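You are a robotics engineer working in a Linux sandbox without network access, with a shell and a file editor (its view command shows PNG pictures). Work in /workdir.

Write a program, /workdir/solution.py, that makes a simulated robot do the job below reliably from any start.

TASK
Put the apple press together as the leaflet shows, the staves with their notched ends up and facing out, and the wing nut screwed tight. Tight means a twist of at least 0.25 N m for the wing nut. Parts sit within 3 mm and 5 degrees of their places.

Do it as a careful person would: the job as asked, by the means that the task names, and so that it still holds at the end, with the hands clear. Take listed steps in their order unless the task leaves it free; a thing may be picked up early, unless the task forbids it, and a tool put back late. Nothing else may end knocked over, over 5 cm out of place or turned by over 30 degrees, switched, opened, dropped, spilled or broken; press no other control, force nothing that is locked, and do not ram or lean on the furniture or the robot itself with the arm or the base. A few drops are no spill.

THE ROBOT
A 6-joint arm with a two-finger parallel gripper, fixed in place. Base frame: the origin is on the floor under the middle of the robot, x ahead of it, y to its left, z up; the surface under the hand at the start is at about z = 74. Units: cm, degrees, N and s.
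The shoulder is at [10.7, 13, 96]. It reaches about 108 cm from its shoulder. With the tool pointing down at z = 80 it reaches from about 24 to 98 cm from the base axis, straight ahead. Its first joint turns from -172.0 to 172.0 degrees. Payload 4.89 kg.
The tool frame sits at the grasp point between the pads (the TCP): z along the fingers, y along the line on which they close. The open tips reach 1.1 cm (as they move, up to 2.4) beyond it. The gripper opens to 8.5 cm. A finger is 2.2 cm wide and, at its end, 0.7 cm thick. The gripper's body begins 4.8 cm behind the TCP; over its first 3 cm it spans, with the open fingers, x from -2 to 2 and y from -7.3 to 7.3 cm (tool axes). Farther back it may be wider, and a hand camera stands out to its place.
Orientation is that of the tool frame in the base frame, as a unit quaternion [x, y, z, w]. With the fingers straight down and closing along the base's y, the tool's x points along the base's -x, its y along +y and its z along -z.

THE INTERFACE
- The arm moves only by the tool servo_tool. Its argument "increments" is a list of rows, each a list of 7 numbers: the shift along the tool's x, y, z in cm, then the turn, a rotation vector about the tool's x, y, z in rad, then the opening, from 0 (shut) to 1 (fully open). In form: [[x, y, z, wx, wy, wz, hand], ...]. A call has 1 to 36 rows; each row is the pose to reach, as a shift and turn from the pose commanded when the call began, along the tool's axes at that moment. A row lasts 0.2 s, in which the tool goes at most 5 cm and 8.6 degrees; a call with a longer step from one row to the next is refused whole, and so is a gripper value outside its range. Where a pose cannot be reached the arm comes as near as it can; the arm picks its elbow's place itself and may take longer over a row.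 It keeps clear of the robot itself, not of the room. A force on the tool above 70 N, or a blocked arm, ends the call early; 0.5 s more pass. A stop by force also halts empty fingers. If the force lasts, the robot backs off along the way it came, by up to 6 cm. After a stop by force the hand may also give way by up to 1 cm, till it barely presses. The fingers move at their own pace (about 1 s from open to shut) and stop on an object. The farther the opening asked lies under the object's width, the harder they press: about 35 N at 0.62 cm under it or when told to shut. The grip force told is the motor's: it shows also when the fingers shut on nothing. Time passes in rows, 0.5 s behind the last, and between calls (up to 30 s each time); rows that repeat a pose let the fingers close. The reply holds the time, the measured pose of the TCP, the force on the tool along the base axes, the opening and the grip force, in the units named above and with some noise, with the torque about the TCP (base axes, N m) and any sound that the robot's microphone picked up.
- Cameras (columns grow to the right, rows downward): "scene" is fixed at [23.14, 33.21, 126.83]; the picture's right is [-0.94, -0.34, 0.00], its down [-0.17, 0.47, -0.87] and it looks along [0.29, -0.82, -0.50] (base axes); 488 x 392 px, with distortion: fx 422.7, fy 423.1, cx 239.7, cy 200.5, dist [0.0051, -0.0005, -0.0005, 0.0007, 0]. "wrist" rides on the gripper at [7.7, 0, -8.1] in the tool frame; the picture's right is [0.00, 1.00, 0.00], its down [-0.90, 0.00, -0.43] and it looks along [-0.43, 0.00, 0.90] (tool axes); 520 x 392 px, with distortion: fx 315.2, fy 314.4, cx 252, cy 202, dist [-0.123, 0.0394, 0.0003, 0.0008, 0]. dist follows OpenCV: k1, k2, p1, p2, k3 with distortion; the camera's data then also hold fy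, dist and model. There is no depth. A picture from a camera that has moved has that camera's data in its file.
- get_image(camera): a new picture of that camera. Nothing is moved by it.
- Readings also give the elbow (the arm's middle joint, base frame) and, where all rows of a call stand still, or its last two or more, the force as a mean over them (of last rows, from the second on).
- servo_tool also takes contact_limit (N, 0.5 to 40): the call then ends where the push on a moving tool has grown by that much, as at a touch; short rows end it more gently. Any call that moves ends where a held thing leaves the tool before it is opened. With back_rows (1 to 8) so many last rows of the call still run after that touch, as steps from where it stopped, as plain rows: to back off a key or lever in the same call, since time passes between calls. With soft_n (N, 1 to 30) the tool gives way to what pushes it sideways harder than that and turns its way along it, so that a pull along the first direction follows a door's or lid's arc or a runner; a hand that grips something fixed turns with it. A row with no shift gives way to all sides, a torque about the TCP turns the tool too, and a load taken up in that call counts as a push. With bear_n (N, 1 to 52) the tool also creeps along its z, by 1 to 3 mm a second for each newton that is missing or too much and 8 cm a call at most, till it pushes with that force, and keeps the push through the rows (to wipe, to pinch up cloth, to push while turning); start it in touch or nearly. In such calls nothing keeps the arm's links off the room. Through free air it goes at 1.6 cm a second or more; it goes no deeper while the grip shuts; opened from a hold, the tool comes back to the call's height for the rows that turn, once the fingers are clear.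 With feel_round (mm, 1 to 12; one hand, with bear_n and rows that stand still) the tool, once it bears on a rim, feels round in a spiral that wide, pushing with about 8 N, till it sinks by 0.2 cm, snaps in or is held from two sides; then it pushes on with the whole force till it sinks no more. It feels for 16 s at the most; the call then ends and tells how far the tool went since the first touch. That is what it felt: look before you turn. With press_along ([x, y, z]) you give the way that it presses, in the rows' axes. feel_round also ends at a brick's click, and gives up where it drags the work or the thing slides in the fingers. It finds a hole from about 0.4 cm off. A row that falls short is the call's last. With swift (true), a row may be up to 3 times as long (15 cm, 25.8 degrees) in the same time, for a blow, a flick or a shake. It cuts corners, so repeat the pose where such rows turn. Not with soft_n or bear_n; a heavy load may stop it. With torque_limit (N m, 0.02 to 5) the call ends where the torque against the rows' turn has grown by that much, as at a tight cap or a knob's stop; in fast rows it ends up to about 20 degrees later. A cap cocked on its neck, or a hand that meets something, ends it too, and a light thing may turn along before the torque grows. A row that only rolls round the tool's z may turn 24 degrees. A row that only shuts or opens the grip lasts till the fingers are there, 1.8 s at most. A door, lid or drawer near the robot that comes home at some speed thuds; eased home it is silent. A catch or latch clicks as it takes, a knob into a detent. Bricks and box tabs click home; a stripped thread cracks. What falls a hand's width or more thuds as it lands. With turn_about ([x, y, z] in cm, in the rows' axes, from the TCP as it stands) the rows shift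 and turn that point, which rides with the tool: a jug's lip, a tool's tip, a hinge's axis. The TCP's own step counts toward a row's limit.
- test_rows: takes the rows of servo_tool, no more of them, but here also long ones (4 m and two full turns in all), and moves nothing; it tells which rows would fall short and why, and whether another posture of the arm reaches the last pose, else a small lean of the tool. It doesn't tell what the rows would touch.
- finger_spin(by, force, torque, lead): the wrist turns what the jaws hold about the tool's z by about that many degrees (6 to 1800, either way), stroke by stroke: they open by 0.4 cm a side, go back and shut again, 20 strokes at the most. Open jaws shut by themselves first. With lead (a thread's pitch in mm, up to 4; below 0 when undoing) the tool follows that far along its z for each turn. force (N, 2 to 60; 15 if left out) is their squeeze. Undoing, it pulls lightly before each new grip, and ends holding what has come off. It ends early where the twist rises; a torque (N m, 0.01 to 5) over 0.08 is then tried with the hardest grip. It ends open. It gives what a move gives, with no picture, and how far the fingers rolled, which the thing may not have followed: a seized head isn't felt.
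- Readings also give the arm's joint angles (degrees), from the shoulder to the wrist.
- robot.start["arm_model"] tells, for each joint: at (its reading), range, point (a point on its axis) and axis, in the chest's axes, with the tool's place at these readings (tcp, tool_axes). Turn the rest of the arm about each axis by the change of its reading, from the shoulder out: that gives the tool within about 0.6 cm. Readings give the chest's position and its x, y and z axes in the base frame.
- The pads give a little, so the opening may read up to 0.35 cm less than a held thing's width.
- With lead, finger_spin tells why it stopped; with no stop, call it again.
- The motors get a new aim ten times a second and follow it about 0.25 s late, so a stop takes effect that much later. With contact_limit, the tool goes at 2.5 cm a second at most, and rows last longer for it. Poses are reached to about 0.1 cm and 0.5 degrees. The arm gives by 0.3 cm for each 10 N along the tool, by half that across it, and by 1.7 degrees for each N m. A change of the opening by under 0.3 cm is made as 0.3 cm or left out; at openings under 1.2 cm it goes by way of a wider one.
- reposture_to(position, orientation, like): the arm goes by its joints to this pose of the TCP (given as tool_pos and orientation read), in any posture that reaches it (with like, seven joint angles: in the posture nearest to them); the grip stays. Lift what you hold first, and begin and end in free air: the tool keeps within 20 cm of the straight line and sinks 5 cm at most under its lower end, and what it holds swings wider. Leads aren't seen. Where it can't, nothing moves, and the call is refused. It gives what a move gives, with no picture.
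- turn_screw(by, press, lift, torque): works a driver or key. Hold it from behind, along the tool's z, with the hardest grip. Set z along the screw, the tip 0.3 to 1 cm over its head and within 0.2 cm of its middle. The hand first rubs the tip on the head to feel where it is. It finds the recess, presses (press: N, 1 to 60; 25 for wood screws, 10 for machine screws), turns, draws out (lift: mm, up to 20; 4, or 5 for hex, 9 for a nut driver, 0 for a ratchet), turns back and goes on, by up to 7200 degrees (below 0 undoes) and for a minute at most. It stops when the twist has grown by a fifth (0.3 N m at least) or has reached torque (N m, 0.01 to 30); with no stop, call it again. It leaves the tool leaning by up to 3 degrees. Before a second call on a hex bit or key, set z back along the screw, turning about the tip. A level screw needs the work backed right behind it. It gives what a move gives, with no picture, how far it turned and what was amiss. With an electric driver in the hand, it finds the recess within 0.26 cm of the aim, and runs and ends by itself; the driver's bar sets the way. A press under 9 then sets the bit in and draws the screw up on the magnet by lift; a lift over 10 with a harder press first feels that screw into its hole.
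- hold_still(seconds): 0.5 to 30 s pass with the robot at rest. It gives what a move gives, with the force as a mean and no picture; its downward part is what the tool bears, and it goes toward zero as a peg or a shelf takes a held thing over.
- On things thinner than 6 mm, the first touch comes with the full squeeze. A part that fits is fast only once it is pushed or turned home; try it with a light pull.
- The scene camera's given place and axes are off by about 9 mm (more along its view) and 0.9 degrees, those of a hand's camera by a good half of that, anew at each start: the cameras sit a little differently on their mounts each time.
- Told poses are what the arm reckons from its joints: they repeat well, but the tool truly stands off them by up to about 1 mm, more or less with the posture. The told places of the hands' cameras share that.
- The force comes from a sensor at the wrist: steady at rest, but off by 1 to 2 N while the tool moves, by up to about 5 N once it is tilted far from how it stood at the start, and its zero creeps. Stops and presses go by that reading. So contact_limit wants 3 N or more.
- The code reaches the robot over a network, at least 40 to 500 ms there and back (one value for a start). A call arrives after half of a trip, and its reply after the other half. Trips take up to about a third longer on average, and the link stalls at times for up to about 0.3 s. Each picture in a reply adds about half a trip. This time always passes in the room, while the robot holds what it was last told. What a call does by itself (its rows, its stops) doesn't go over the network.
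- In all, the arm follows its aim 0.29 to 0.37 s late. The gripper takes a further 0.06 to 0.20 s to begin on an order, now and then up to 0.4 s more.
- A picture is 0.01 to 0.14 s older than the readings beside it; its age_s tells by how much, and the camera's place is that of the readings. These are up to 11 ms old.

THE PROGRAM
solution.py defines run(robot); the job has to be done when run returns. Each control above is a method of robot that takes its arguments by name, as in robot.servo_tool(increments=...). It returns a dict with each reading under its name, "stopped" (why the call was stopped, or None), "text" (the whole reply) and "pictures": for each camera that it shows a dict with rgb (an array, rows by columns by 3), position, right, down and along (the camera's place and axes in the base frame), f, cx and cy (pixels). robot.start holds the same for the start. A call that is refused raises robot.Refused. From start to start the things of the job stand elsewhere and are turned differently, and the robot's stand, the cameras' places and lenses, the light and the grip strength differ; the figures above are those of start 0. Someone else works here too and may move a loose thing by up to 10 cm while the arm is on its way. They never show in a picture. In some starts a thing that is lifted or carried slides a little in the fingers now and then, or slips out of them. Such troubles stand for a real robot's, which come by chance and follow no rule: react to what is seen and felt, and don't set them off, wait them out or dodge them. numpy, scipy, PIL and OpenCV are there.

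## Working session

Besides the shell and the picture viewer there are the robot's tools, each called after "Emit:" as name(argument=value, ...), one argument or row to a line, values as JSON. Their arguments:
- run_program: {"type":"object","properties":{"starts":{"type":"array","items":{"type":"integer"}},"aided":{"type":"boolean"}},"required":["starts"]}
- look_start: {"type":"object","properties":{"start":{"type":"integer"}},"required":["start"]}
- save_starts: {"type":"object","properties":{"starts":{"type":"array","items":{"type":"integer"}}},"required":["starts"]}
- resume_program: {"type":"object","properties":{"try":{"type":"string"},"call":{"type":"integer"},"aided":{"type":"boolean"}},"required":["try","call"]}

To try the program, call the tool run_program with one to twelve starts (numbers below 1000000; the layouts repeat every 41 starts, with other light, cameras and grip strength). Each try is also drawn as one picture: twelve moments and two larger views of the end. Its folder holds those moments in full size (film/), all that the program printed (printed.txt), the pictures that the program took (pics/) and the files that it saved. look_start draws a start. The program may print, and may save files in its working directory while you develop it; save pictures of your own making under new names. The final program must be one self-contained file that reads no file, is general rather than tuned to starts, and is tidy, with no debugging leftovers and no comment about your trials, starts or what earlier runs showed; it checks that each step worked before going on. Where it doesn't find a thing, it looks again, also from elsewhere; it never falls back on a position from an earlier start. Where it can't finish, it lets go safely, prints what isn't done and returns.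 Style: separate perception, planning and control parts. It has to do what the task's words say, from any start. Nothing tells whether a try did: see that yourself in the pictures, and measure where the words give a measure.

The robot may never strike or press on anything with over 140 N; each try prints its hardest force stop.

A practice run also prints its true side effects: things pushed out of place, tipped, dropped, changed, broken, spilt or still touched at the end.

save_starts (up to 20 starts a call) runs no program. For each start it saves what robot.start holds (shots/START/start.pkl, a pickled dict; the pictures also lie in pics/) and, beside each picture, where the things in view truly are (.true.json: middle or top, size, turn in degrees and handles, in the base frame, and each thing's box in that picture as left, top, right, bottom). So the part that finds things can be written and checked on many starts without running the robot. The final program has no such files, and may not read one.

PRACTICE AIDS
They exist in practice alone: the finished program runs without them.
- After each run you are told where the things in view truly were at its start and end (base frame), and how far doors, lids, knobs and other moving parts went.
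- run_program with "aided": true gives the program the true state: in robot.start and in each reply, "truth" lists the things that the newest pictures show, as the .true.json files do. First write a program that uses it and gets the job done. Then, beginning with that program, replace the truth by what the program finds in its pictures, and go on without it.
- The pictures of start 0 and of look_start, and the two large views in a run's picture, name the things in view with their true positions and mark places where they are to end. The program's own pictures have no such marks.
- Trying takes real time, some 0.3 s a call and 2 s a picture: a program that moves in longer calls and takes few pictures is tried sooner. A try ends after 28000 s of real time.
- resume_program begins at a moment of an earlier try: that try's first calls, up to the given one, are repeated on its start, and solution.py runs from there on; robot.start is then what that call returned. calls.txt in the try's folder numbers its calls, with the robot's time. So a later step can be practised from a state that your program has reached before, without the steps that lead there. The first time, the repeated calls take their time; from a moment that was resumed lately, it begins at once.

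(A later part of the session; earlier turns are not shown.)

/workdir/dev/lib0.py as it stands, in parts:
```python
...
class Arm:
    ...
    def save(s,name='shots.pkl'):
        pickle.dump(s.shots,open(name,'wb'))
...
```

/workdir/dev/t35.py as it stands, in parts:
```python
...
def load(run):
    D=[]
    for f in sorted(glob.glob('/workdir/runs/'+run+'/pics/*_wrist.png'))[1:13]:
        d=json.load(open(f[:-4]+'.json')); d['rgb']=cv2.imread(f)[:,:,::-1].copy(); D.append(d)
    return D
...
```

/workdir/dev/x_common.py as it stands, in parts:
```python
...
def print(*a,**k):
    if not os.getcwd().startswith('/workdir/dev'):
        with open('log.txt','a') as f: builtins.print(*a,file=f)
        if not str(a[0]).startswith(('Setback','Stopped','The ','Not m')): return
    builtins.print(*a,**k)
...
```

```bash
cd /workdir; wc -l dev/src/*; cat dev/src/g_job.py
```

```text
   243 dev/src/a_geometry.py
   173 dev/src/b_shapes.py
   283 dev/src/c_pictures.py
   355 dev/src/d_find.py
   578 dev/src/e_plan.py
   118 dev/src/f_arm.py
   559 dev/src/g_job.py
  2309 total
# =============================================================================
# The job
# =============================================================================

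STEPS = [STRAINER, *[STAVE] * 8, HOOP, FOLLOWER, BLOCK, COLLAR, NUT]
SEATS = {STRAINER: FLOOR, HOOP: FLOOR + STAVE_SHOULDER, FOLLOWER: 5.4, BLOCK: 14.6, COLLAR: 17.0, NUT: THREAD_START}
NUT_SEAT = 18.2
TIGHT = 0.42
TRIES, SEARCHES = 14, 3

# The offsets at which a part is tried in its place; each LOOK begins with a new picture.
LOOK = np.zeros((1, 3))
PROBES = np.r_[LOOK, LOOK, circle(0.18, count=4)[[1, 3, 0, 2]], LOOK, circle(0.33, count=8)[[2, 6, 1, 5, 3, 7, 0, 4]]]

# From where to look at a point: degrees round from the robot's side, and degrees below level.
SIDES = ((-65, 62), (65, 62), (160, 75), (0, 45))
BASE_SIDES = ((-95, 70), (0, 50), (95, 70))
SEARCH_SIDES = ((-40, 55), (40, 55), (-130, 72), (120, 72))


class Bench:
    """What stands where on the table, and the looking that keeps this true."""

    def __init__(self, arm):
        self.arm, self.base, self.table = arm, None, None
        self.mounted, self.loose, self.scenery, self.clutter = [], [], [], []

    def things(self, without=None):
        known = [self.base, *self.mounted, *self.loose, *self.scenery]
        return [thing for thing in known if thing and thing is not without]

    def obstacles(self, without=None):
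        return self.things(without) + self.clutter

    def missing(self):
        """The shape of each part that is not accounted for."""
        known = [thing.shape for thing in [*self.mounted, *self.loose, self.arm.load] if thing]
        return [shape for k, shape in enumerate(STEPS) if STEPS[:k].count(shape) >= known.count(shape)]

    def places(self, shape):
        """The poses on the press that a part of this shape can be put to."""
        if shape is NUT:
            return raised(self.base.pose, SEATS[NUT]) @ spins(30)[:6]
        if shape is not STAVE:
            return [raised(self.base.pose, SEATS[shape]) @ turn("z", 90)]
        pockets = self.base.pose @ spins(45) @ shift(STAVE_MIDDLE, 0, FLOOR)
        pockets = np.array([pose for pose in pockets if all(gap(pose, part.pose)[0] > 1 for part in self.mounted)])
        room = np.min([shape_cloud(STAVE).distance(raised(pockets, height), self.loose) for height in (0, 8)], 0)
        return pockets[room > 0.3] if (room > 0.3).any() else pockets

    def built_up(self, shape):
        """The fixed things, with the press as it will stand by the time the last part of a shape is taken."""
        last = len(STEPS) - 1 - STEPS[::-1].index(shape)
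        later = [Thing(kind, place) for kind in set(STEPS[len(self.mounted):last]) for place in self.places(kind)]
        return [self.base, *self.mounted, *later, *self.scenery, *self.clutter]

    def travel(self, goal, opening=None):
        """Takes the hand to a pose by a free route; returns whether there was one."""
        arm = self.arm
        opening = None if arm.load else opening
        task = arm.aim, goal, max(arm.opening, opening or 0), self.obstacles()
        for path in itertools.islice(carries(*task, arm.load, self.table) if arm.load else routes(*task), 5):
            log("NOTE path refused", arm.robot.test_rows(increments=arm.rows(path[np.unique(np.linspace(0, len(path) - 1, 30).astype(int))]))["text"][:300]) if arm.load and not arm.can_follow(path) else 0  #D
            if arm.can_follow(path):
                arm.jaws = opening or arm.jaws
                arm.fly(path)
                return True
        return False

    def look_at(self, point, distance, side, dip):
        for view in views_near(point, distance, bearing(point) + side, dip)[:8]:
            if self.travel(view, WIDEST):
                return [self.arm.picture()]
        return []

    def look_round(self, point, distance, sides=SIDES):
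        point = np.r_[point[:2], TABLE + 3]
        return [picture for side, dip in sides for picture in self.look_at(point, distance, side, dip)]

    def survey(self, middle):
        """Looks over the whole table about a bearing, and finds all things; returns whether the base is among them."""
        arm, pictures = self.arm, []
        arm.glide(aloft(arm.aim, 114), 4)
        for side in (0, 45, -45):
            pictures += [arm.picture() for view in survey_views(middle + side) if self.travel(view, WIDEST)]
            arm.eye.learn_told(pictures)
            arm.eye.balance(pictures)
            if self.meet_base(pictures):
                break
        else:
            return False
        volume = Volume(pictures, *AREA)
        self.scenery += find(HOLDER, volume, pictures, self.things())
        for shape in LOOKS:
            if shape in STEPS:
                self.loose += find(shape, volume, pictures, self.things(), STEPS.count(shape))
        self.table = table_in(pictures)
        self.search(self.base.middle)
        self.clutter = [Thing(Clutter(pictures, self.things(), self.table), np.eye(4))]
        return True

    def meet_base(self, pictures):
        """Finds the base, adds close pictures of it, and by them finds how the camera sits on the hand."""
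        volume = Volume(pictures, *AREA, cell=1.0)
        for pose in volume.candidates(BASE, resting(BASE), ALL_WAYS, 2):
            self.base, self.arm.eye.mount = Thing(BASE, pose), self.arm.eye.told
            fit(self.base, in_view(self.base, pictures), reaches=(14, 10, 6, 4, 3), calibrate=True)
            self.scenery = find(LEAFLET, volume, pictures, [self.base], least=0.2)
            centre = carry(self.base.pose, 5 * UP)
            close = [picture for side, dip in BASE_SIDES for picture in self.look_at(centre, 33, side, dip)]
            pictures[:0] = close
            if self.calibrate(pictures, close) > 0.5:
                return True
        return False

    def calibrate(self, pictures, close):
        """Fits the base and the camera's mount, from farther afield if need be; returns the share seen in place."""
        for reaches in ((12, 8, 5, 3), (20, 14, 8, 5, 3), (32, 20, 12, 8, 5, 3), (20, 12, 8, 5, 3)):
            fit(self.base, in_view(self.base, pictures), reaches=reaches, calibrate=True)
            self.base = best_fit(BASE, self.base.pose @ spins(45), close, reaches=(3, 2))[0]
            share = fit(self.base, in_view(self.base, pictures), reaches=(3, 2, 2), calibrate=True)
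            log("base %.2f" % share)  #D
            if share > 0.8:
                break
        return share

    def follow_base(self):
        """Finds the base again; what is mounted goes with it."""
        pictures, base = self.look_round(self.base.pose[:3, 3], 40), self.base
        volume = Volume(pictures, base.middle[:2] - 30, base.middle[:2] + 30)
        starts = [base.pose]
        for pose in volume.candidates(BASE, resting(BASE), ALL_WAYS, 1):
            starts += list(best_fit(BASE, [pose], pictures, reaches=(10, 6, 3))[0].pose @ spins(45))
        seen = best_fit(BASE, starts, pictures, self.scenery, (6, 3, 2))[0]
        for _ in range(2):
            change = seen.pose @ inverse(base.pose)
            for thing in [base, *self.mounted]:
                thing.pose = change @ thing.pose
            fit(seen, pictures or [self.arm.picture()], reaches=(3, 2), others=self.things(base))
        log("  base again", base.pose[:2, 3], heading_of(base.pose))  #D
        return pictures

    def take_stock(self, point, pictures):
        """Strikes off the parts that the pictures don't show where they were, and hunts for all missing ones."""
        near = [part for part in self.loose if np.linalg.norm((part.middle - point)[:2]) < 28]
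        gone = [part for part in near if belied(part, pictures, self.things(part), 0.45)]
        self.loose = [part for part in self.loose if part not in gone]
        for shape in self.missing() if pictures else ():
            keep("hunt", shape, pictures, self.things(), point)  #D
            part = Hunt(shape, pictures, self.things(), point, self.clutter).result(self.places(shape))
            if part and part.askew:
                closer = self.look_round(part.middle, 28 + max(part.middle[2] - TABLE - 3, 0))
                keep("hunt", shape, closer + pictures, self.things(), part.middle)  #D
                part = Hunt(shape, closer + pictures, self.things(), part.middle, self.clutter).result([part.pose])
                part = None if not closer or part and belied(part, closer, self.things(), 0.4) else part
            if part and self.table.distance(part.middle) < 0:
                log("  found", shape.name, true_near(part))  #D
                (self.mounted if self.in_place(part) else self.loose).append(part)

    def in_place(self, part):
        """Whether a part whose turn it is sits in a place on the press."""
        if part.shape is NUT or part.shape is not STEPS[len(self.mounted)]:
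            return False
        gaps = [gap(place @ like_turn(part.shape, place, part.pose), part.pose) for place in self.places(part.shape)]
        return any(distance < 0.25 and angle < 3 for distance, angle in gaps)

    def review(self, point):
        """Brings the knowledge of things about a point up to date."""
        if np.linalg.norm((point - self.base.middle)[:2]) < 18:
            self.take_stock(point, self.follow_base())
        else:
            self.take_stock(point, self.look_round(point, 42))

    def search(self, point, shapes=STEPS):
        """Looks about a point in ever wider rings, for as long as a part of these shapes is missing."""
        for spot in point + np.r_[np.zeros((1, 3)), circle(28, count=6), circle(56, count=12)]:
            if set(self.missing()) & set(shapes) and self.table.distance(spot) < 0:
                self.take_stock(spot, self.look_round(spot, 48, SEARCH_SIDES))

    def confirm(self, part, pictures):
        """Whether the last picture shows the part about where it was; all of them then refine its pose."""
        look, others, shape = LOOKS[part.shape], self.things(part), part.shape
        if part.askew:
            seen = best_fit(shape, [part.pose], part.askew + pictures, others, (3, 2), part.play)[0]
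            share = 1 - belied(seen, pictures[-1:], others, 0.35)
        else:
            poses = [spun(part.pose, shape, degrees) for degrees in look.spins]
            seen, share = best_fit(shape, poses, pictures[-1:], others, look.reaches)
            if len(pictures) > 1 and np.linalg.norm(seen.middle - part.middle) < 0.5:
                seen = best_fit(shape, [part.pose, seen.pose], pictures, others, (3, 2))[0]
        log("  confirm %.2f" % share, off(part.pose, seen.pose))  #D
        if share > 0.42:
            part.pose = seen.pose
        else:  #D
            overlay("%04d_lost" % self.arm.reading["t"], pictures[-1], [seen], others=others)  #D
        return share > 0.42

    def sight_base(self, picture):
        """The change of pose that takes the base to where the picture shows it."""
        seen, others = Thing(BASE, self.base.pose), self.things(self.base)
        fit(seen, [picture], UNMOVED, others=others)
        log("  base", off(self.base.pose, seen.pose)[[0, 1, 5]])  #D
        overlay("%04d_base" % picture.time, picture, [seen], others=others)  #D
        if gap(seen.pose, self.base.pose)[0] > 0.4 or belied(seen, [picture], others, 0.25):
            raise Setback("the base is not where it was", self.base.middle)
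        return seen.pose @ inverse(self.base.pose)


class Job:
    """The steps of the leaflet, each tried again until it is seen and felt to have worked."""

    def __init__(self, robot):
        self.robot, self.arm = robot, Arm(robot)
        self.bench = Bench(self.arm)
        self.move, self.shunned, self.doubts, self.twist = None, [], [], 0.0

    def planner(self, shape):
        return Planner(shape, self.bench.places(shape), self.bench.obstacles(), self.bench.table, self.shunned)

    def options(self, parts, foresight):
        """Yields the moves that could come next, the most urgent first.

        With foresight, parts that the growing press would cut off are fetched nearer.  Then comes the best
        move for one of the parts whose turn it is, and last the moves that clear their neighbours away.
        """
        for part in self.bench.loose if foresight else ():
            if cut_off(part, self.bench.built_up(part.shape)):
                log("NOTE cut off", part.shape.name)  #D
                yield from ((part, move) for move in self.planner(part.shape).shift_aside(part))
        part, move = self.planner(parts[0].shape).fetch(parts)
        if np.isfinite(move.cost):
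            yield part, move
        for part, other in itertools.product(parts, self.bench.loose):
            if other not in parts and shape_cloud(part.shape).distance(part.pose[None], [other])[0] < FAR:
                yield from ((other, move) for move in self.planner(other.shape).shift_aside(other))

    def choose(self, parts, foresight):
        """The next part to take and a move for it that has a free route, or None."""
        bench = self.bench
        for _ in range(6):
            part, move = next(self.options(parts, foresight), (None, None))
            if not part:
                break
            log(part.shape.name, part.middle, "cost %.1f" % move.cost, move.final, "lean %.0f" % (180 - lean_of(part.pose @ move.hold)))  #D
            start = raised(part.pose, 2.5) @ move.hold
            goal = raised(move.target, self.height_over(part.shape, move)) @ move.hold
            held = Thing(part.shape, inverse(move.hold))
            if next(routes(start, goal, move.grasp.width, bench.obstacles(part), held), None) is not None:
                return part, move
            self.shunned += [part.pose @ move.hold, move.target @ move.hold]
        return None

    def nudge(self, parts):
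        """Slides one of the parts, none of which can be gripped where it lies, to where it has more room."""
        arm, bench = self.arm, self.bench
        arm.set_jaws(0)
        for part in parts:
            for start, end in itertools.islice(pushes(part, bench.obstacles(part), bench.table), 4):
                if bench.travel(start @ shift(z=-STAND_OFF)):
                    log("NOTE nudge", part.shape.name, part.middle, (end - start)[:3, 3], start[:3, 2])  #D
                    bench.loose.remove(part)
                    if not arm.feel_toward(start, 0.5, 5):
                        arm.feel_toward(end, 0.5, 5)
                    say(arm, "pushed %s" % off(end, arm.pose))  #D
                    arm.glide(between(arm.aim, start, 0.05) @ shift(z=-STAND_OFF))
                    return bench.review(part.middle + (end - start)[:3, 3])
        raise Setback(f"found no way to move the {parts[0].shape.name}", parts[0].middle)

    @staticmethod
    def height_over(shape, move):
        return overhead(shape, move.target) if move.final else 2.0

    def approach(self, part, move):
        """Brings the open hand round a part, looking twice on the way; returns the move as it is then."""
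        arm, planned, pictures = self.arm, part.pose @ move.hold, []
        for back in (4.0, 0.0):
            pictures.append(arm.picture())
            if not self.bench.confirm(part, pictures):
                self.bench.loose.remove(part)
                raise Setback(f"the {part.shape.name} is not where it was", part.middle)
            move = adapted(move, part, planned)
            goal = part.pose @ move.hold
            if gap(planned, goal)[0] > 1.0 or gap(planned, goal)[1] > 10:
                raise Setback(f"the {part.shape.name} stands otherwise than was thought")
            if arm.feel_toward(goal @ shift(z=-back), 0.5, 6) and gap(arm.pose, goal)[0] > 0.35:
                raise Setback(f"the hand met something on its way to the {part.shape.name}", part.middle)
        return move

    def take(self, part, move):
        """Grips a part and lifts it."""
        arm, planned, jaws = self.arm, part.pose @ move.hold, jaws_round(move.grasp, True)
        clear = planned @ shift(z=-STAND_OFF)
        if not self.bench.travel(clear, jaws):
            self.shunned.append(planned)
            raise Setback(f"found no way to the {part.shape.name}")
        try:
            move = self.approach(part, move)
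            slack = to_twist(inverse(arm.pose) @ part.pose @ move.hold) * [1, 0, 1, 0, 1, 0]
            arm.set_jaws(0)
            say(arm, "shut")  #D
            if abs(arm.opening - move.grasp.width) > 0.5:
                arm.set_jaws(jaws)
                raise Setback(f"the fingers did not close squarely on the {part.shape.name}", part.middle)
        except Setback:
            self.shunned.append(planned)
            arm.glide(clear)
            raise
        self.bench.loose.remove(part)
        self.move, arm.load = move, Load(part.shape, from_twist(slack) @ inverse(move.hold), arm.opening)
        sabotage(self, "lift")  #D
        arm.glide(raised(arm.aim, 2.5), 1.0)

    def bring(self, move, doubt):
        """Carries the load to just above its target, looking at both; returns the tool's pose for the target."""
        arm, bench, load = self.arm, self.bench, self.arm.load
        height = self.height_over(load.shape, move)
        if not bench.travel(raised(move.target, height) @ inverse(load.pose)):
            self.shunned.append(move.target @ move.hold)
            raise Setback(f"found no way to carry the {load.shape.name}")
        sabotage(self, "over")  #D
        picture = arm.picture()
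        keep("held", load.shape, [picture], bench.things(), load.pose)  #D
        if move.final and load.shape is STAVE and load.turn_round(picture, bench.things()):
            self.move = move._replace(hold=inverse(load.pose))
            raise Setback("the stave was taken the wrong way round")
        share = load.follow(picture, bench.things(), doubt)
        if not move.final:
            return move.target @ inverse(load.pose)
        if share < 0.2:
            raise Setback(f"the {load.shape.name} is not in the fingers as it was taken")
        change = bench.sight_base(picture)
        if height > move.entry + 2:
            arm.glide(raised(move.target, move.entry + 1.5) @ inverse(load.pose))
            change = bench.sight_base(arm.picture())
        return change @ move.target @ inverse(load.pose)

    def lower(self, goal, entry, pushes=4):
        """Lowers the load by touch toward a goal, a little harder after each stop; returns how far short it ends."""
        arm, stops = self.arm, 0
        arm.line_up(raised(goal, entry + 0.6), arm.load.pose[:3, 3])
        short, unloaded = entry + 0.6, arm.reading["contact_force"][2]
        while stops < pushes and short > -1.2:
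            if short > entry - 0.5 > 0.3:
                stopped = arm.feel_toward(raised(arm.aim, entry - 0.8 - short), 0.2, 4 + 3 * stops)
            elif short > 1.2:
                stopped = arm.feel_toward(raised(arm.aim, 0.6 - short), 0.5, 7 + 2 * stops)
            else:
                stopped = arm.feel_toward(raised(arm.aim, -1.5 - short), 0.2, 5 + 2 * stops)
            short, stops = arm.pose[2, 3] - goal[2, 3], stops + stopped
            say(arm, "down %s" % loc(goal @ arm.load.pose, arm.pose @ arm.load.pose))  #D
            if stopped and short < 0.3 or arm.reading["contact_force"][2] > unloaded + 12:
                break
        return short

    def seat(self, move):
        """Lowers the load into its place; where it lands on a rim, looks again and feels round for the way in."""
        arm, name = self.arm, self.arm.load.shape.name
        for k, offset in enumerate(PROBES):
            if not offset.any():
                goal = self.bring(move, float(k == 0))
            short = self.lower(shift(*move.target[:3, :3] @ offset) @ goal, move.entry, 2 if offset.any() else 4)
            log("   seat %d short %.2f" % (k, short), "err", (inverse(flat(0, 0, heading_of(goal), 0))[:3, :3] @ off(goal @ arm.load.pose, arm.pose @ arm.load.pose)[:3])[:2])  #D
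            if -1.0 < short < min(0.55 * move.entry, 0.8):
                return
            arm.glide(raised(arm.pose, move.entry + 0.8 - short), 1.0)
        self.shunned.append(move.target @ move.hold)
        raise Setback(f"the {name} would not go into its place", self.bench.base.middle)

    def release(self, move):
        """Lets go of the load and draws the hand back; returns the part."""
        arm = self.arm
        part, arm.load = Thing(arm.load.shape, move.target), None
        (self.bench.mounted if move.final else self.bench.loose).append(part)
        arm.set_jaws(jaws_round(move.grasp, False))
        arm.glide(arm.aim @ shift(z=-STAND_OFF))
        return part

    def put_down(self, move):
        """Sets the load down on the table."""
        self.lower(self.bring(move, 1), move.entry)
        part = self.release(move)
        if lean_of(part.pose) > 1:
            self.bench.loose.remove(part)
            self.bench.review(part.middle)

    def put_on(self, move):
        """Puts the load on the press, and looks whether it stays there."""
        arm, bench = self.arm, self.bench
        self.seat(move)
        part = self.release(move)
        picture = arm.picture()
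        overlay("%04d_left" % picture.time, picture, [part], others=bench.things(part))  #D
        if belied(part, [picture], bench.things(part), 0.2):
            bench.mounted.remove(part)
            bench.review(part.middle)
            if part.shape in bench.missing():
                bench.mounted.append(part)

    def screw_on(self, move):
        """Sets the nut on the spindle and turns it, stroke by stroke, until it is tight."""
        arm, bench = self.arm, self.bench
        targets = move.target @ spins(10)
        roll = joints_for(targets @ inverse(arm.load.pose))[:, 5]
        self.seat(move._replace(target=targets[np.nan_to_num(np.abs(roll + 155), nan=360).argmin()]))
        turned, stroke, tight = 0, 250, False
        for _ in range(30):
            start = arm.pose
            stopped = arm.roll(stroke, bear_n=4, soft_n=2, torque_limit=0.2)
            turned += wrap(heading_of(start) - heading_of(arm.pose) - stroke / 2) + stroke / 2
            say(arm, "turn %.0f %s %s" % (turned, off(start, arm.pose)[:3], arm.reading["wrist_torque"]))  #D
            if arm.load:
                top = arm.pose[2, 3] + PITCH * turned / 360
                self.try_thread(turned if stopped else 0)
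            if stopped and (tight := self.tighten()):
                break
            depth, stroke = min(0.15 + PITCH * turned / 360, THREAD_START - NUT_SEAT), 180
            self.regrip((start[:2, 3] + arm.pose[:2, 3]) / 2, top - depth)
        arm.set_jaws(NUT_SPAN + 1.4)
        arm.glide(raised(arm.aim, STAND_OFF))
        if not tight:
            raise Setback("the wing nut does not get tight", bench.base.middle)
        log("   tight after", turned)  #D
        if abs(0.15 + PITCH * turned / 360 - (THREAD_START - NUT_SEAT)) > 0.3:
            self.doubts.append("The wing nut got tight at another height than that of its seat.")
        bench.mounted.append(Thing(NUT, flat(*bench.base.pose[:2, 3], heading_of(arm.pose) + 90, TABLE + NUT_SEAT)))

    def try_thread(self, bound_after):
        """Pulls lightly at the nut, which is no load any more if the thread holds it.

        A nut that bound after so many degrees of its first stroke sits cocked, and is first turned back.
        """
        arm = self.arm
        if bound_after:
            arm.roll(-bound_after - 20, soft_n=2)
        seated = arm.pose
        if not arm.feel_toward(raised(seated, 0.9), 0.1, 8):
            raise Setback("the wing nut did not take the thread")
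        say(arm, "pull %s" % off(seated, arm.pose))  #D
        arm.load = None
        arm.glide(seated)

    def regrip(self, centre, height):
        """Lets go of the nut and takes it again half a turn back, if the wrist has room for that."""
        arm = self.arm
        upright = flat(*centre, heading_of(arm.pose), height) @ turn("x", 180)
        back = 180 if arm.reading["joint angles"][-1] > 15 else 0
        arm.set_jaws(NUT_SPAN + 1.4)
        arm.fly([upright @ turn("z", -angle) for angle in range(0, back + 1, 20)])
        arm.set_jaws(0)

    def tighten(self):
        """Turns on in small steps; returns whether the twist has become enough."""
        for _ in range(10):
            self.arm.roll(3)
            log("   twist", self.arm.reading["wrist_torque"])  #D
            self.twist = self.arm.reading["wrist_torque"][2]
            if self.twist > TIGHT:
                return True
        return False

    def empty_hand(self):
        """Sets a load that could not be mounted down on a free spot, if there is a way to one."""
        load = self.arm.load
        for move in self.planner(load.shape).set_aside(self.move):
            if self.bench.travel(raised(move.target, self.height_over(load.shape, move)) @ inverse(load.pose)):
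                return self.put_down(move)
        self.bench.review(self.put_straight_down())

    def put_straight_down(self):
        """Sets the load on whatever is under it; returns where that is."""
        arm = self.arm
        arm.feel_toward(raised(arm.aim, TABLE - arm.aim[2, 3]), 0.5, 6)
        part = self.release(self.move._replace(target=arm.pose @ arm.load.pose, final=False))
        self.bench.loose.remove(part)
        return part.middle

    def advance(self, shape, foresight):
        """Makes the next move toward mounting a part of a shape."""
        if self.arm.load:
            self.empty_hand()
        parts = [part for part in self.bench.loose if part.shape is shape]
        if not parts:
            raise Lost(f"the {shape.name} is nowhere to be seen", self.bench.base.middle)
        choice = self.choose(parts, foresight)
        if not choice:
            self.nudge(parts)
            return
        self.take(*choice)
        if not self.move.final:
            self.put_down(self.move)
        elif shape is NUT:
            self.screw_on(self.move)
        else:
            self.put_on(self.move)

    def mount(self, shape):
        """Gets one more part of a shape onto the press; returns whether it is there."""
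        bench, count, where, searches = self.bench, len(self.bench.mounted), None, 0
        self.shunned = []
        for attempt in range(TRIES):
            try:
                if where is not None:
                    point, where = where, None
                    bench.review(point)
                    bench.search(point, [shape])
                if len(bench.mounted) == count:
                    self.advance(shape, attempt < 3)
            except Setback as setback:
                print(f"Setback: {setback}")
                where, searches = setback.where, searches + isinstance(setback, Lost)
                say(self.arm, "at %s" % self.arm.pose[:3, 3])  #D
            if len(bench.mounted) > count or searches == SEARCHES:
                break
        return len(bench.mounted) > count

    def assemble(self):
        """Does the steps in their order, as far as they can be done."""
        bench = self.bench
        if bench.base:  #D
            bench.survey = lambda middle: True  #D
        if not bench.survey(bearing(aim_of(self.robot.start["pictures"]["scene"]))):
            raise Setback("the base of the press was not found")
        while len(bench.mounted) < len(STEPS):
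            shape = STEPS[len(bench.mounted)]
            save_state(self)  #D
            if not self.mount(shape):
                raise Setback(f"the {shape.name} could not be mounted")

    def finish(self):
        """Leaves the hand empty and clear of the press, and looks at the result."""
        bench = self.bench
        for let_go in (self.empty_hand, self.put_straight_down):
            try:
                if self.arm.load:
                    let_go()
            except Setback as setback:
                print(f"Setback: {setback}")
        if bench.mounted:
            pictures = bench.look_round(bench.base.pose[:3, 3], 45, SIDES[:2])
            self.doubts += [f"The {part.shape.name} is not seen in its place." for part in bench.mounted
                            if belied(part, pictures, bench.things(part), 0.15)]

    def report(self):
        left = ", ".join(shape.name for shape in STEPS[len(self.bench.mounted):])
        lines = self.doubts + ([f"Not mounted: {left}."] if left else [])
        return "\n".join(lines) or f"The press is put together; its wing nut is tight at {self.twist:.2f} N m."


def run(robot):
    robot = Counted(robot)  #D
    job = Job(robot)
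    resume(job)  #D
    for stage in (job.assemble, job.finish):
        try:
            stage()
        except Exception as error:  # whatever ends the work, the hand is still to be emptied and drawn back
            print(f"Stopped: {error}")
            __import__("traceback").print_exc(file=__import__("sys").stdout)  #D
    print(job.report())
```

```bash
cd /workdir; python3 - <<'E'
from PIL import Image, ImageDraw
r='runs/059_start492027/pics/'
names=['369','383','390','404','408','411','443','450','549','609','613']
import os
ims=[]
for n in names:
    p=r+n+'_wrist.png'
    if os.path.exists(p):
        im=Image.open(p).convert('RGB'); ImageDraw.Draw(im).text((5,5),n,fill=(255,0,0)); ims.append(im)
W=3
H=(len(ims)+W-1)//W
out=Image.new('RGB',(520*W,392*H))
for i,im in enumerate(ims): out.paste(im,(520*(i%W),392*(i//W)))
out.save('v/f492.png')
E
sed -n 385,470p runs/059_start492027/calls.txt | cut -c1-200
```

```text
385 718.8 s get_image
386 745.0 s test_rows
387 749.8 s servo_tool
388 751.5 s servo_tool
389 751.7 s get_image
390 754.7 s servo_tool
391 755.0 s get_image
392 757.6 s servo_tool
393 759.4 s servo_tool
394 760.9 s servo_tool
395 761.1 s test_rows
396 766.0 s servo_tool
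397 766.1 s get_image
398 768.1 s servo_tool
399 770.5 s servo_tool
400 772.2 s servo_tool
401 774.0 s servo_tool
402 774.2 s test_rows
403 778.3 s servo_tool
404 778.5 s get_image
405 778.8 s test_rows
406 783.6 s servo_tool
407 785.1 s servo_tool
408 785.3 s get_image
409 785.6 s test_rows
410 789.2 s servo_tool
411 789.4 s get_image
412 789.8 s test_rows
413 794.6 s servo_tool
414 796.2 s servo_tool
415 796.4 s get_image
416 803.1 s test_rows
417 806.5 s servo_tool
418 806.7 s get_image
419 807.1 s test_rows
420 811.9 s servo_tool
421 813.4 s servo_tool
422 813.6 s get_image
423 813.9 s test_rows
424 817.6 s servo_tool
425 817.8 s get_image
426 818.0 s test_rows
427 822.9 s servo_tool
428 824.6 s servo_tool
429 824.8 s get_image
430 837.4 s test_rows
431 841.9 s servo_tool
432 842.1 s get_image
433 845.3 s servo_tool
434 845.5 s get_image
435 848.1 s servo_tool
436 850.2 s servo_tool
437 851.7 s servo_tool
438 851.9 s test_rows
439 856.8 s servo_tool
440 860.2 s servo_tool
441 860.4 s get_image
442 862.0 s servo_tool
443 863.0 s servo_tool
444 864.1 s servo_tool
445 865.1 s servo_tool
446 867.5 s servo_tool
447 869.0 s servo_tool
448 870.8 s servo_tool
449 871.2 s test_rows
450 874.2 s servo_tool
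451 874.4 s get_image
452 877.6 s servo_tool
453 877.8 s get_image
454 880.4 s servo_tool
455 882.2 s servo_tool
456 884.0 s servo_tool
457 885.6 s hold_still
458 885.9 s test_rows
459 890.1 s servo_tool
460 890.3 s get_image
461 890.6 s test_rows
462 895.5 s servo_tool
463 896.9 s servo_tool
464 897.1 s get_image
465 897.4 s test_rows
466 901.0 s servo_tool
467 901.3 s get_image
468 901.6 s test_rows
469 906.4 s servo_tool
470 908.1 s servo_tool
```

View /workdir/v/f492.png

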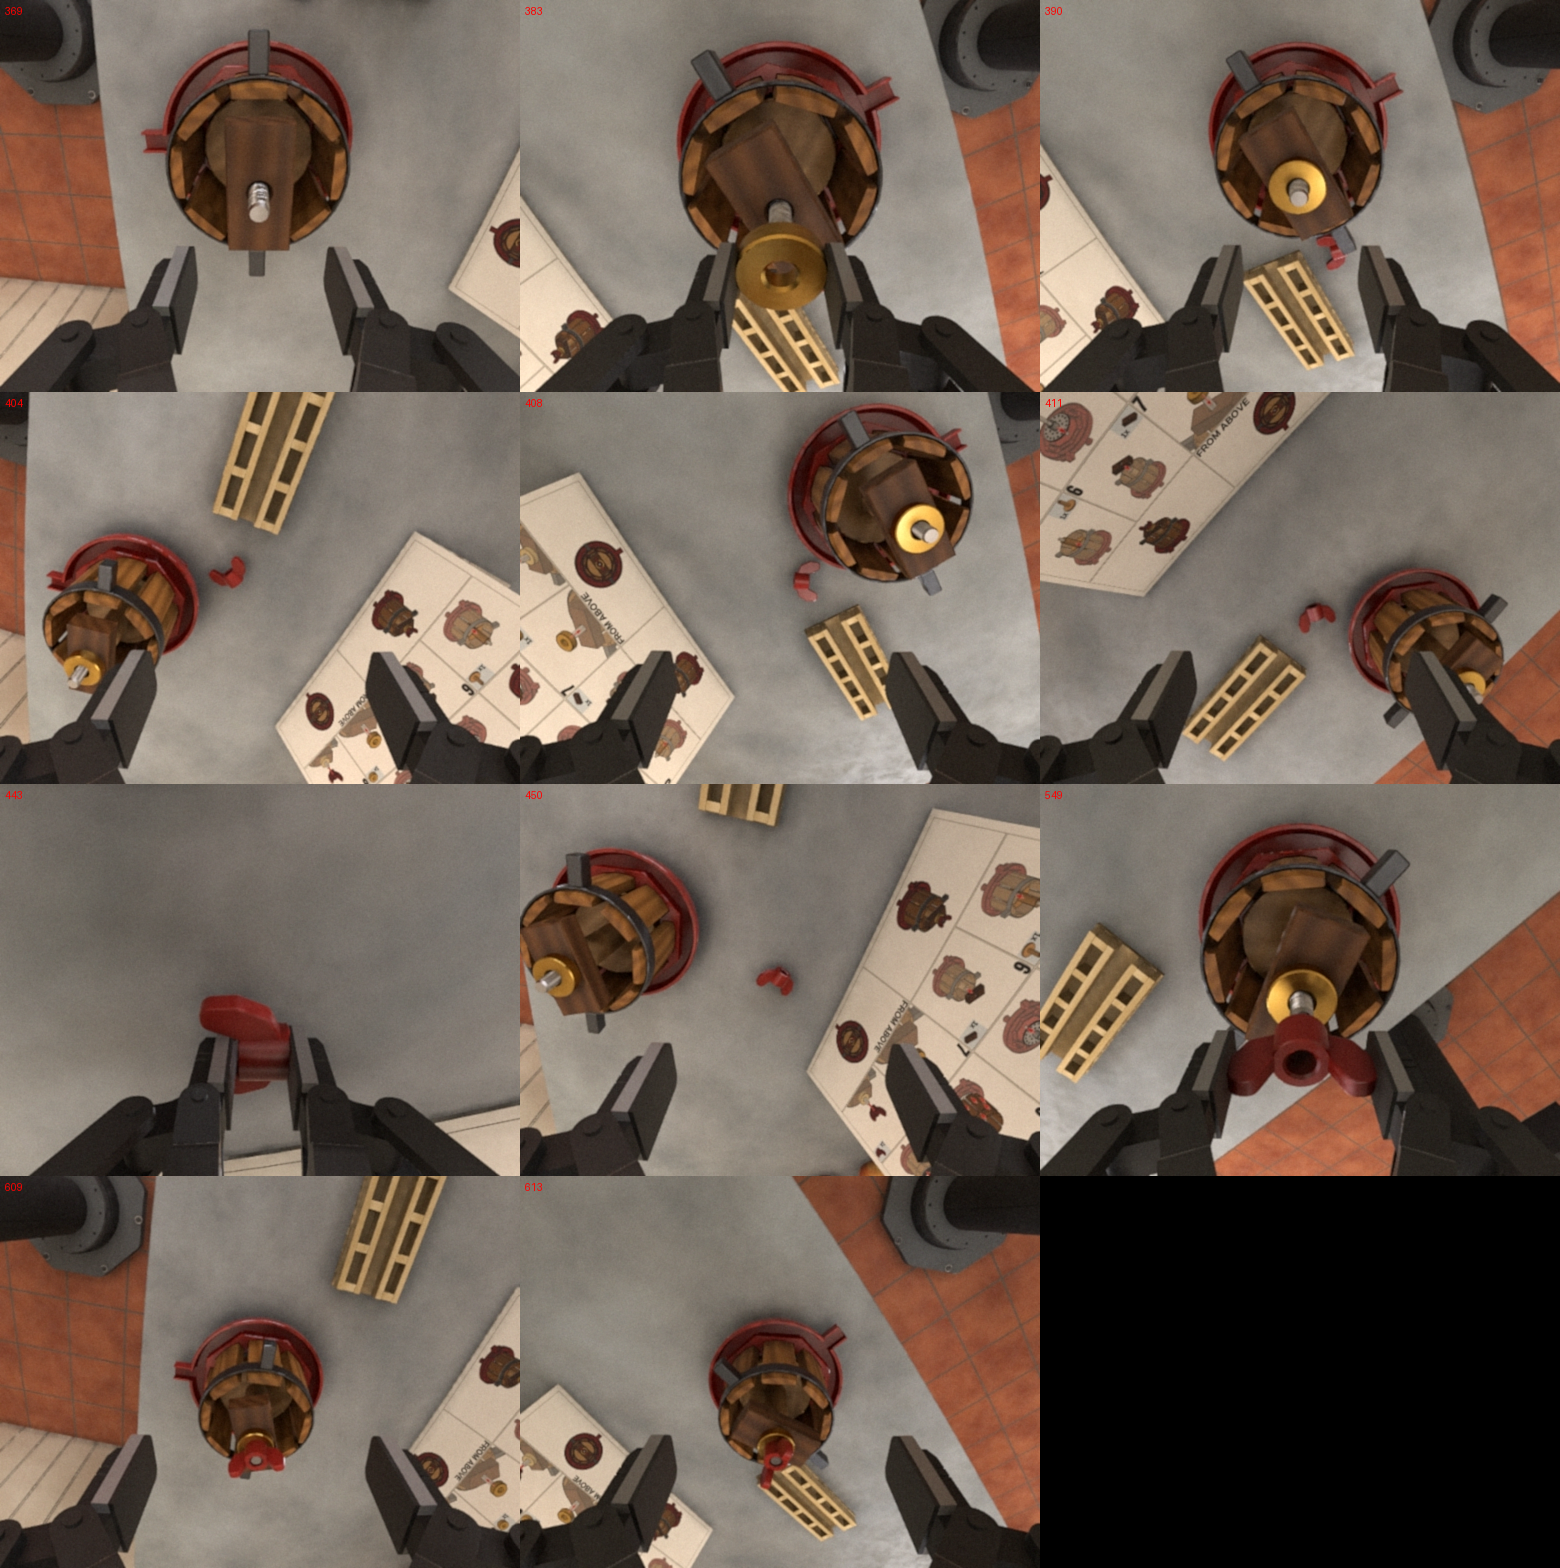

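```bash
cd /workdir; python3 - <<'E'
from PIL import Image, ImageDraw
import json, numpy as np
r='runs/059_start492027/pics/'
names=['408','411','416','419','423','426','430','435','437','443','450','455']
import os
ims=[]
for n in names:
    p=r+n+'_wrist.png'
    if os.path.exists(p):
        im=Image.open(p).convert('RGB'); ImageDraw.Draw(im).text((5,5),n,fill=(255,0,0)); ims.append(im)
        j=json.load(open(r+n+'_wrist.json'))
        print(n,{k:(np.round(v,2).tolist() if isinstance(v,list) else v) for k,v in j.items() if k in('position','along','right','t','time')})
W=3
H=(len(ims)+W-1)//W
out=Image.new('RGB',(520*W,392*H))
for i,im in enumerate(ims): out.paste(im,(520*(i%W),392*(i//W)))
out.save('v/f492.png')
E
ls runs/059_start492027/film
```

```text
408 {'position': [70.54, -24.29, 113.97], 'right': [-0.86, 0.51, 0.0], 'along': [0.24, 0.41, -0.88]}
411 {'position': [87.48, -15.75, 117.55], 'right': [-0.77, -0.63, -0.0], 'along': [-0.16, 0.2, -0.97]}
416 {'position': [51.02, -4.44, 106.69], 'right': [0.1, 1.0, 0.0], 'along': [0.7, -0.06, -0.71]}
419 {'position': [71.79, 6.1, 101.65], 'right': [0.94, 0.34, -0.0], 'along': [0.16, -0.44, -0.88]}
423 {'position': [69.69, -17.77, 101.68], 'right': [-0.87, 0.5, 0.0], 'along': [0.23, 0.41, -0.88]}
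426 {'position': [80.92, -11.88, 104.01], 'right': [-0.77, -0.64, 0.0], 'along': [-0.17, 0.2, -0.97]}
430 {'position': [56.47, -4.53, 96.78], 'right': [0.09, 1.0, -0.0], 'along': [0.7, -0.07, -0.71]}
435 {'position': [81.24, -0.4, 94.01], 'right': [0.83, -0.56, -0.01], 'along': [-0.24, -0.35, -0.9]}
437 {'position': [81.17, -0.33, 89.04], 'right': [0.83, -0.56, -0.01], 'along': [-0.24, -0.35, -0.9]}
443 {'position': [78.05, -14.67, 86.99], 'right': [0.34, 0.94, -0.0], 'along': [0.4, -0.15, -0.9]}
450 {'position': [80.83, 1.19, 114.06], 'right': [0.98, 0.22, -0.0], 'along': [0.1, -0.46, -0.88]}
455 {'position': [72.96, -33.66, 114.0], 'right': [-0.79, 0.61, 0.0], 'along': [0.29, 0.37, -0.88]}
00_0s.png
01_38s.png
02_88s.png
03_135s.png
04_196s.png
05_272s.png
06_340s.png
07_474s.png
08_653s.png
09_882s.png
10_983s.png
11_1103s.png
```

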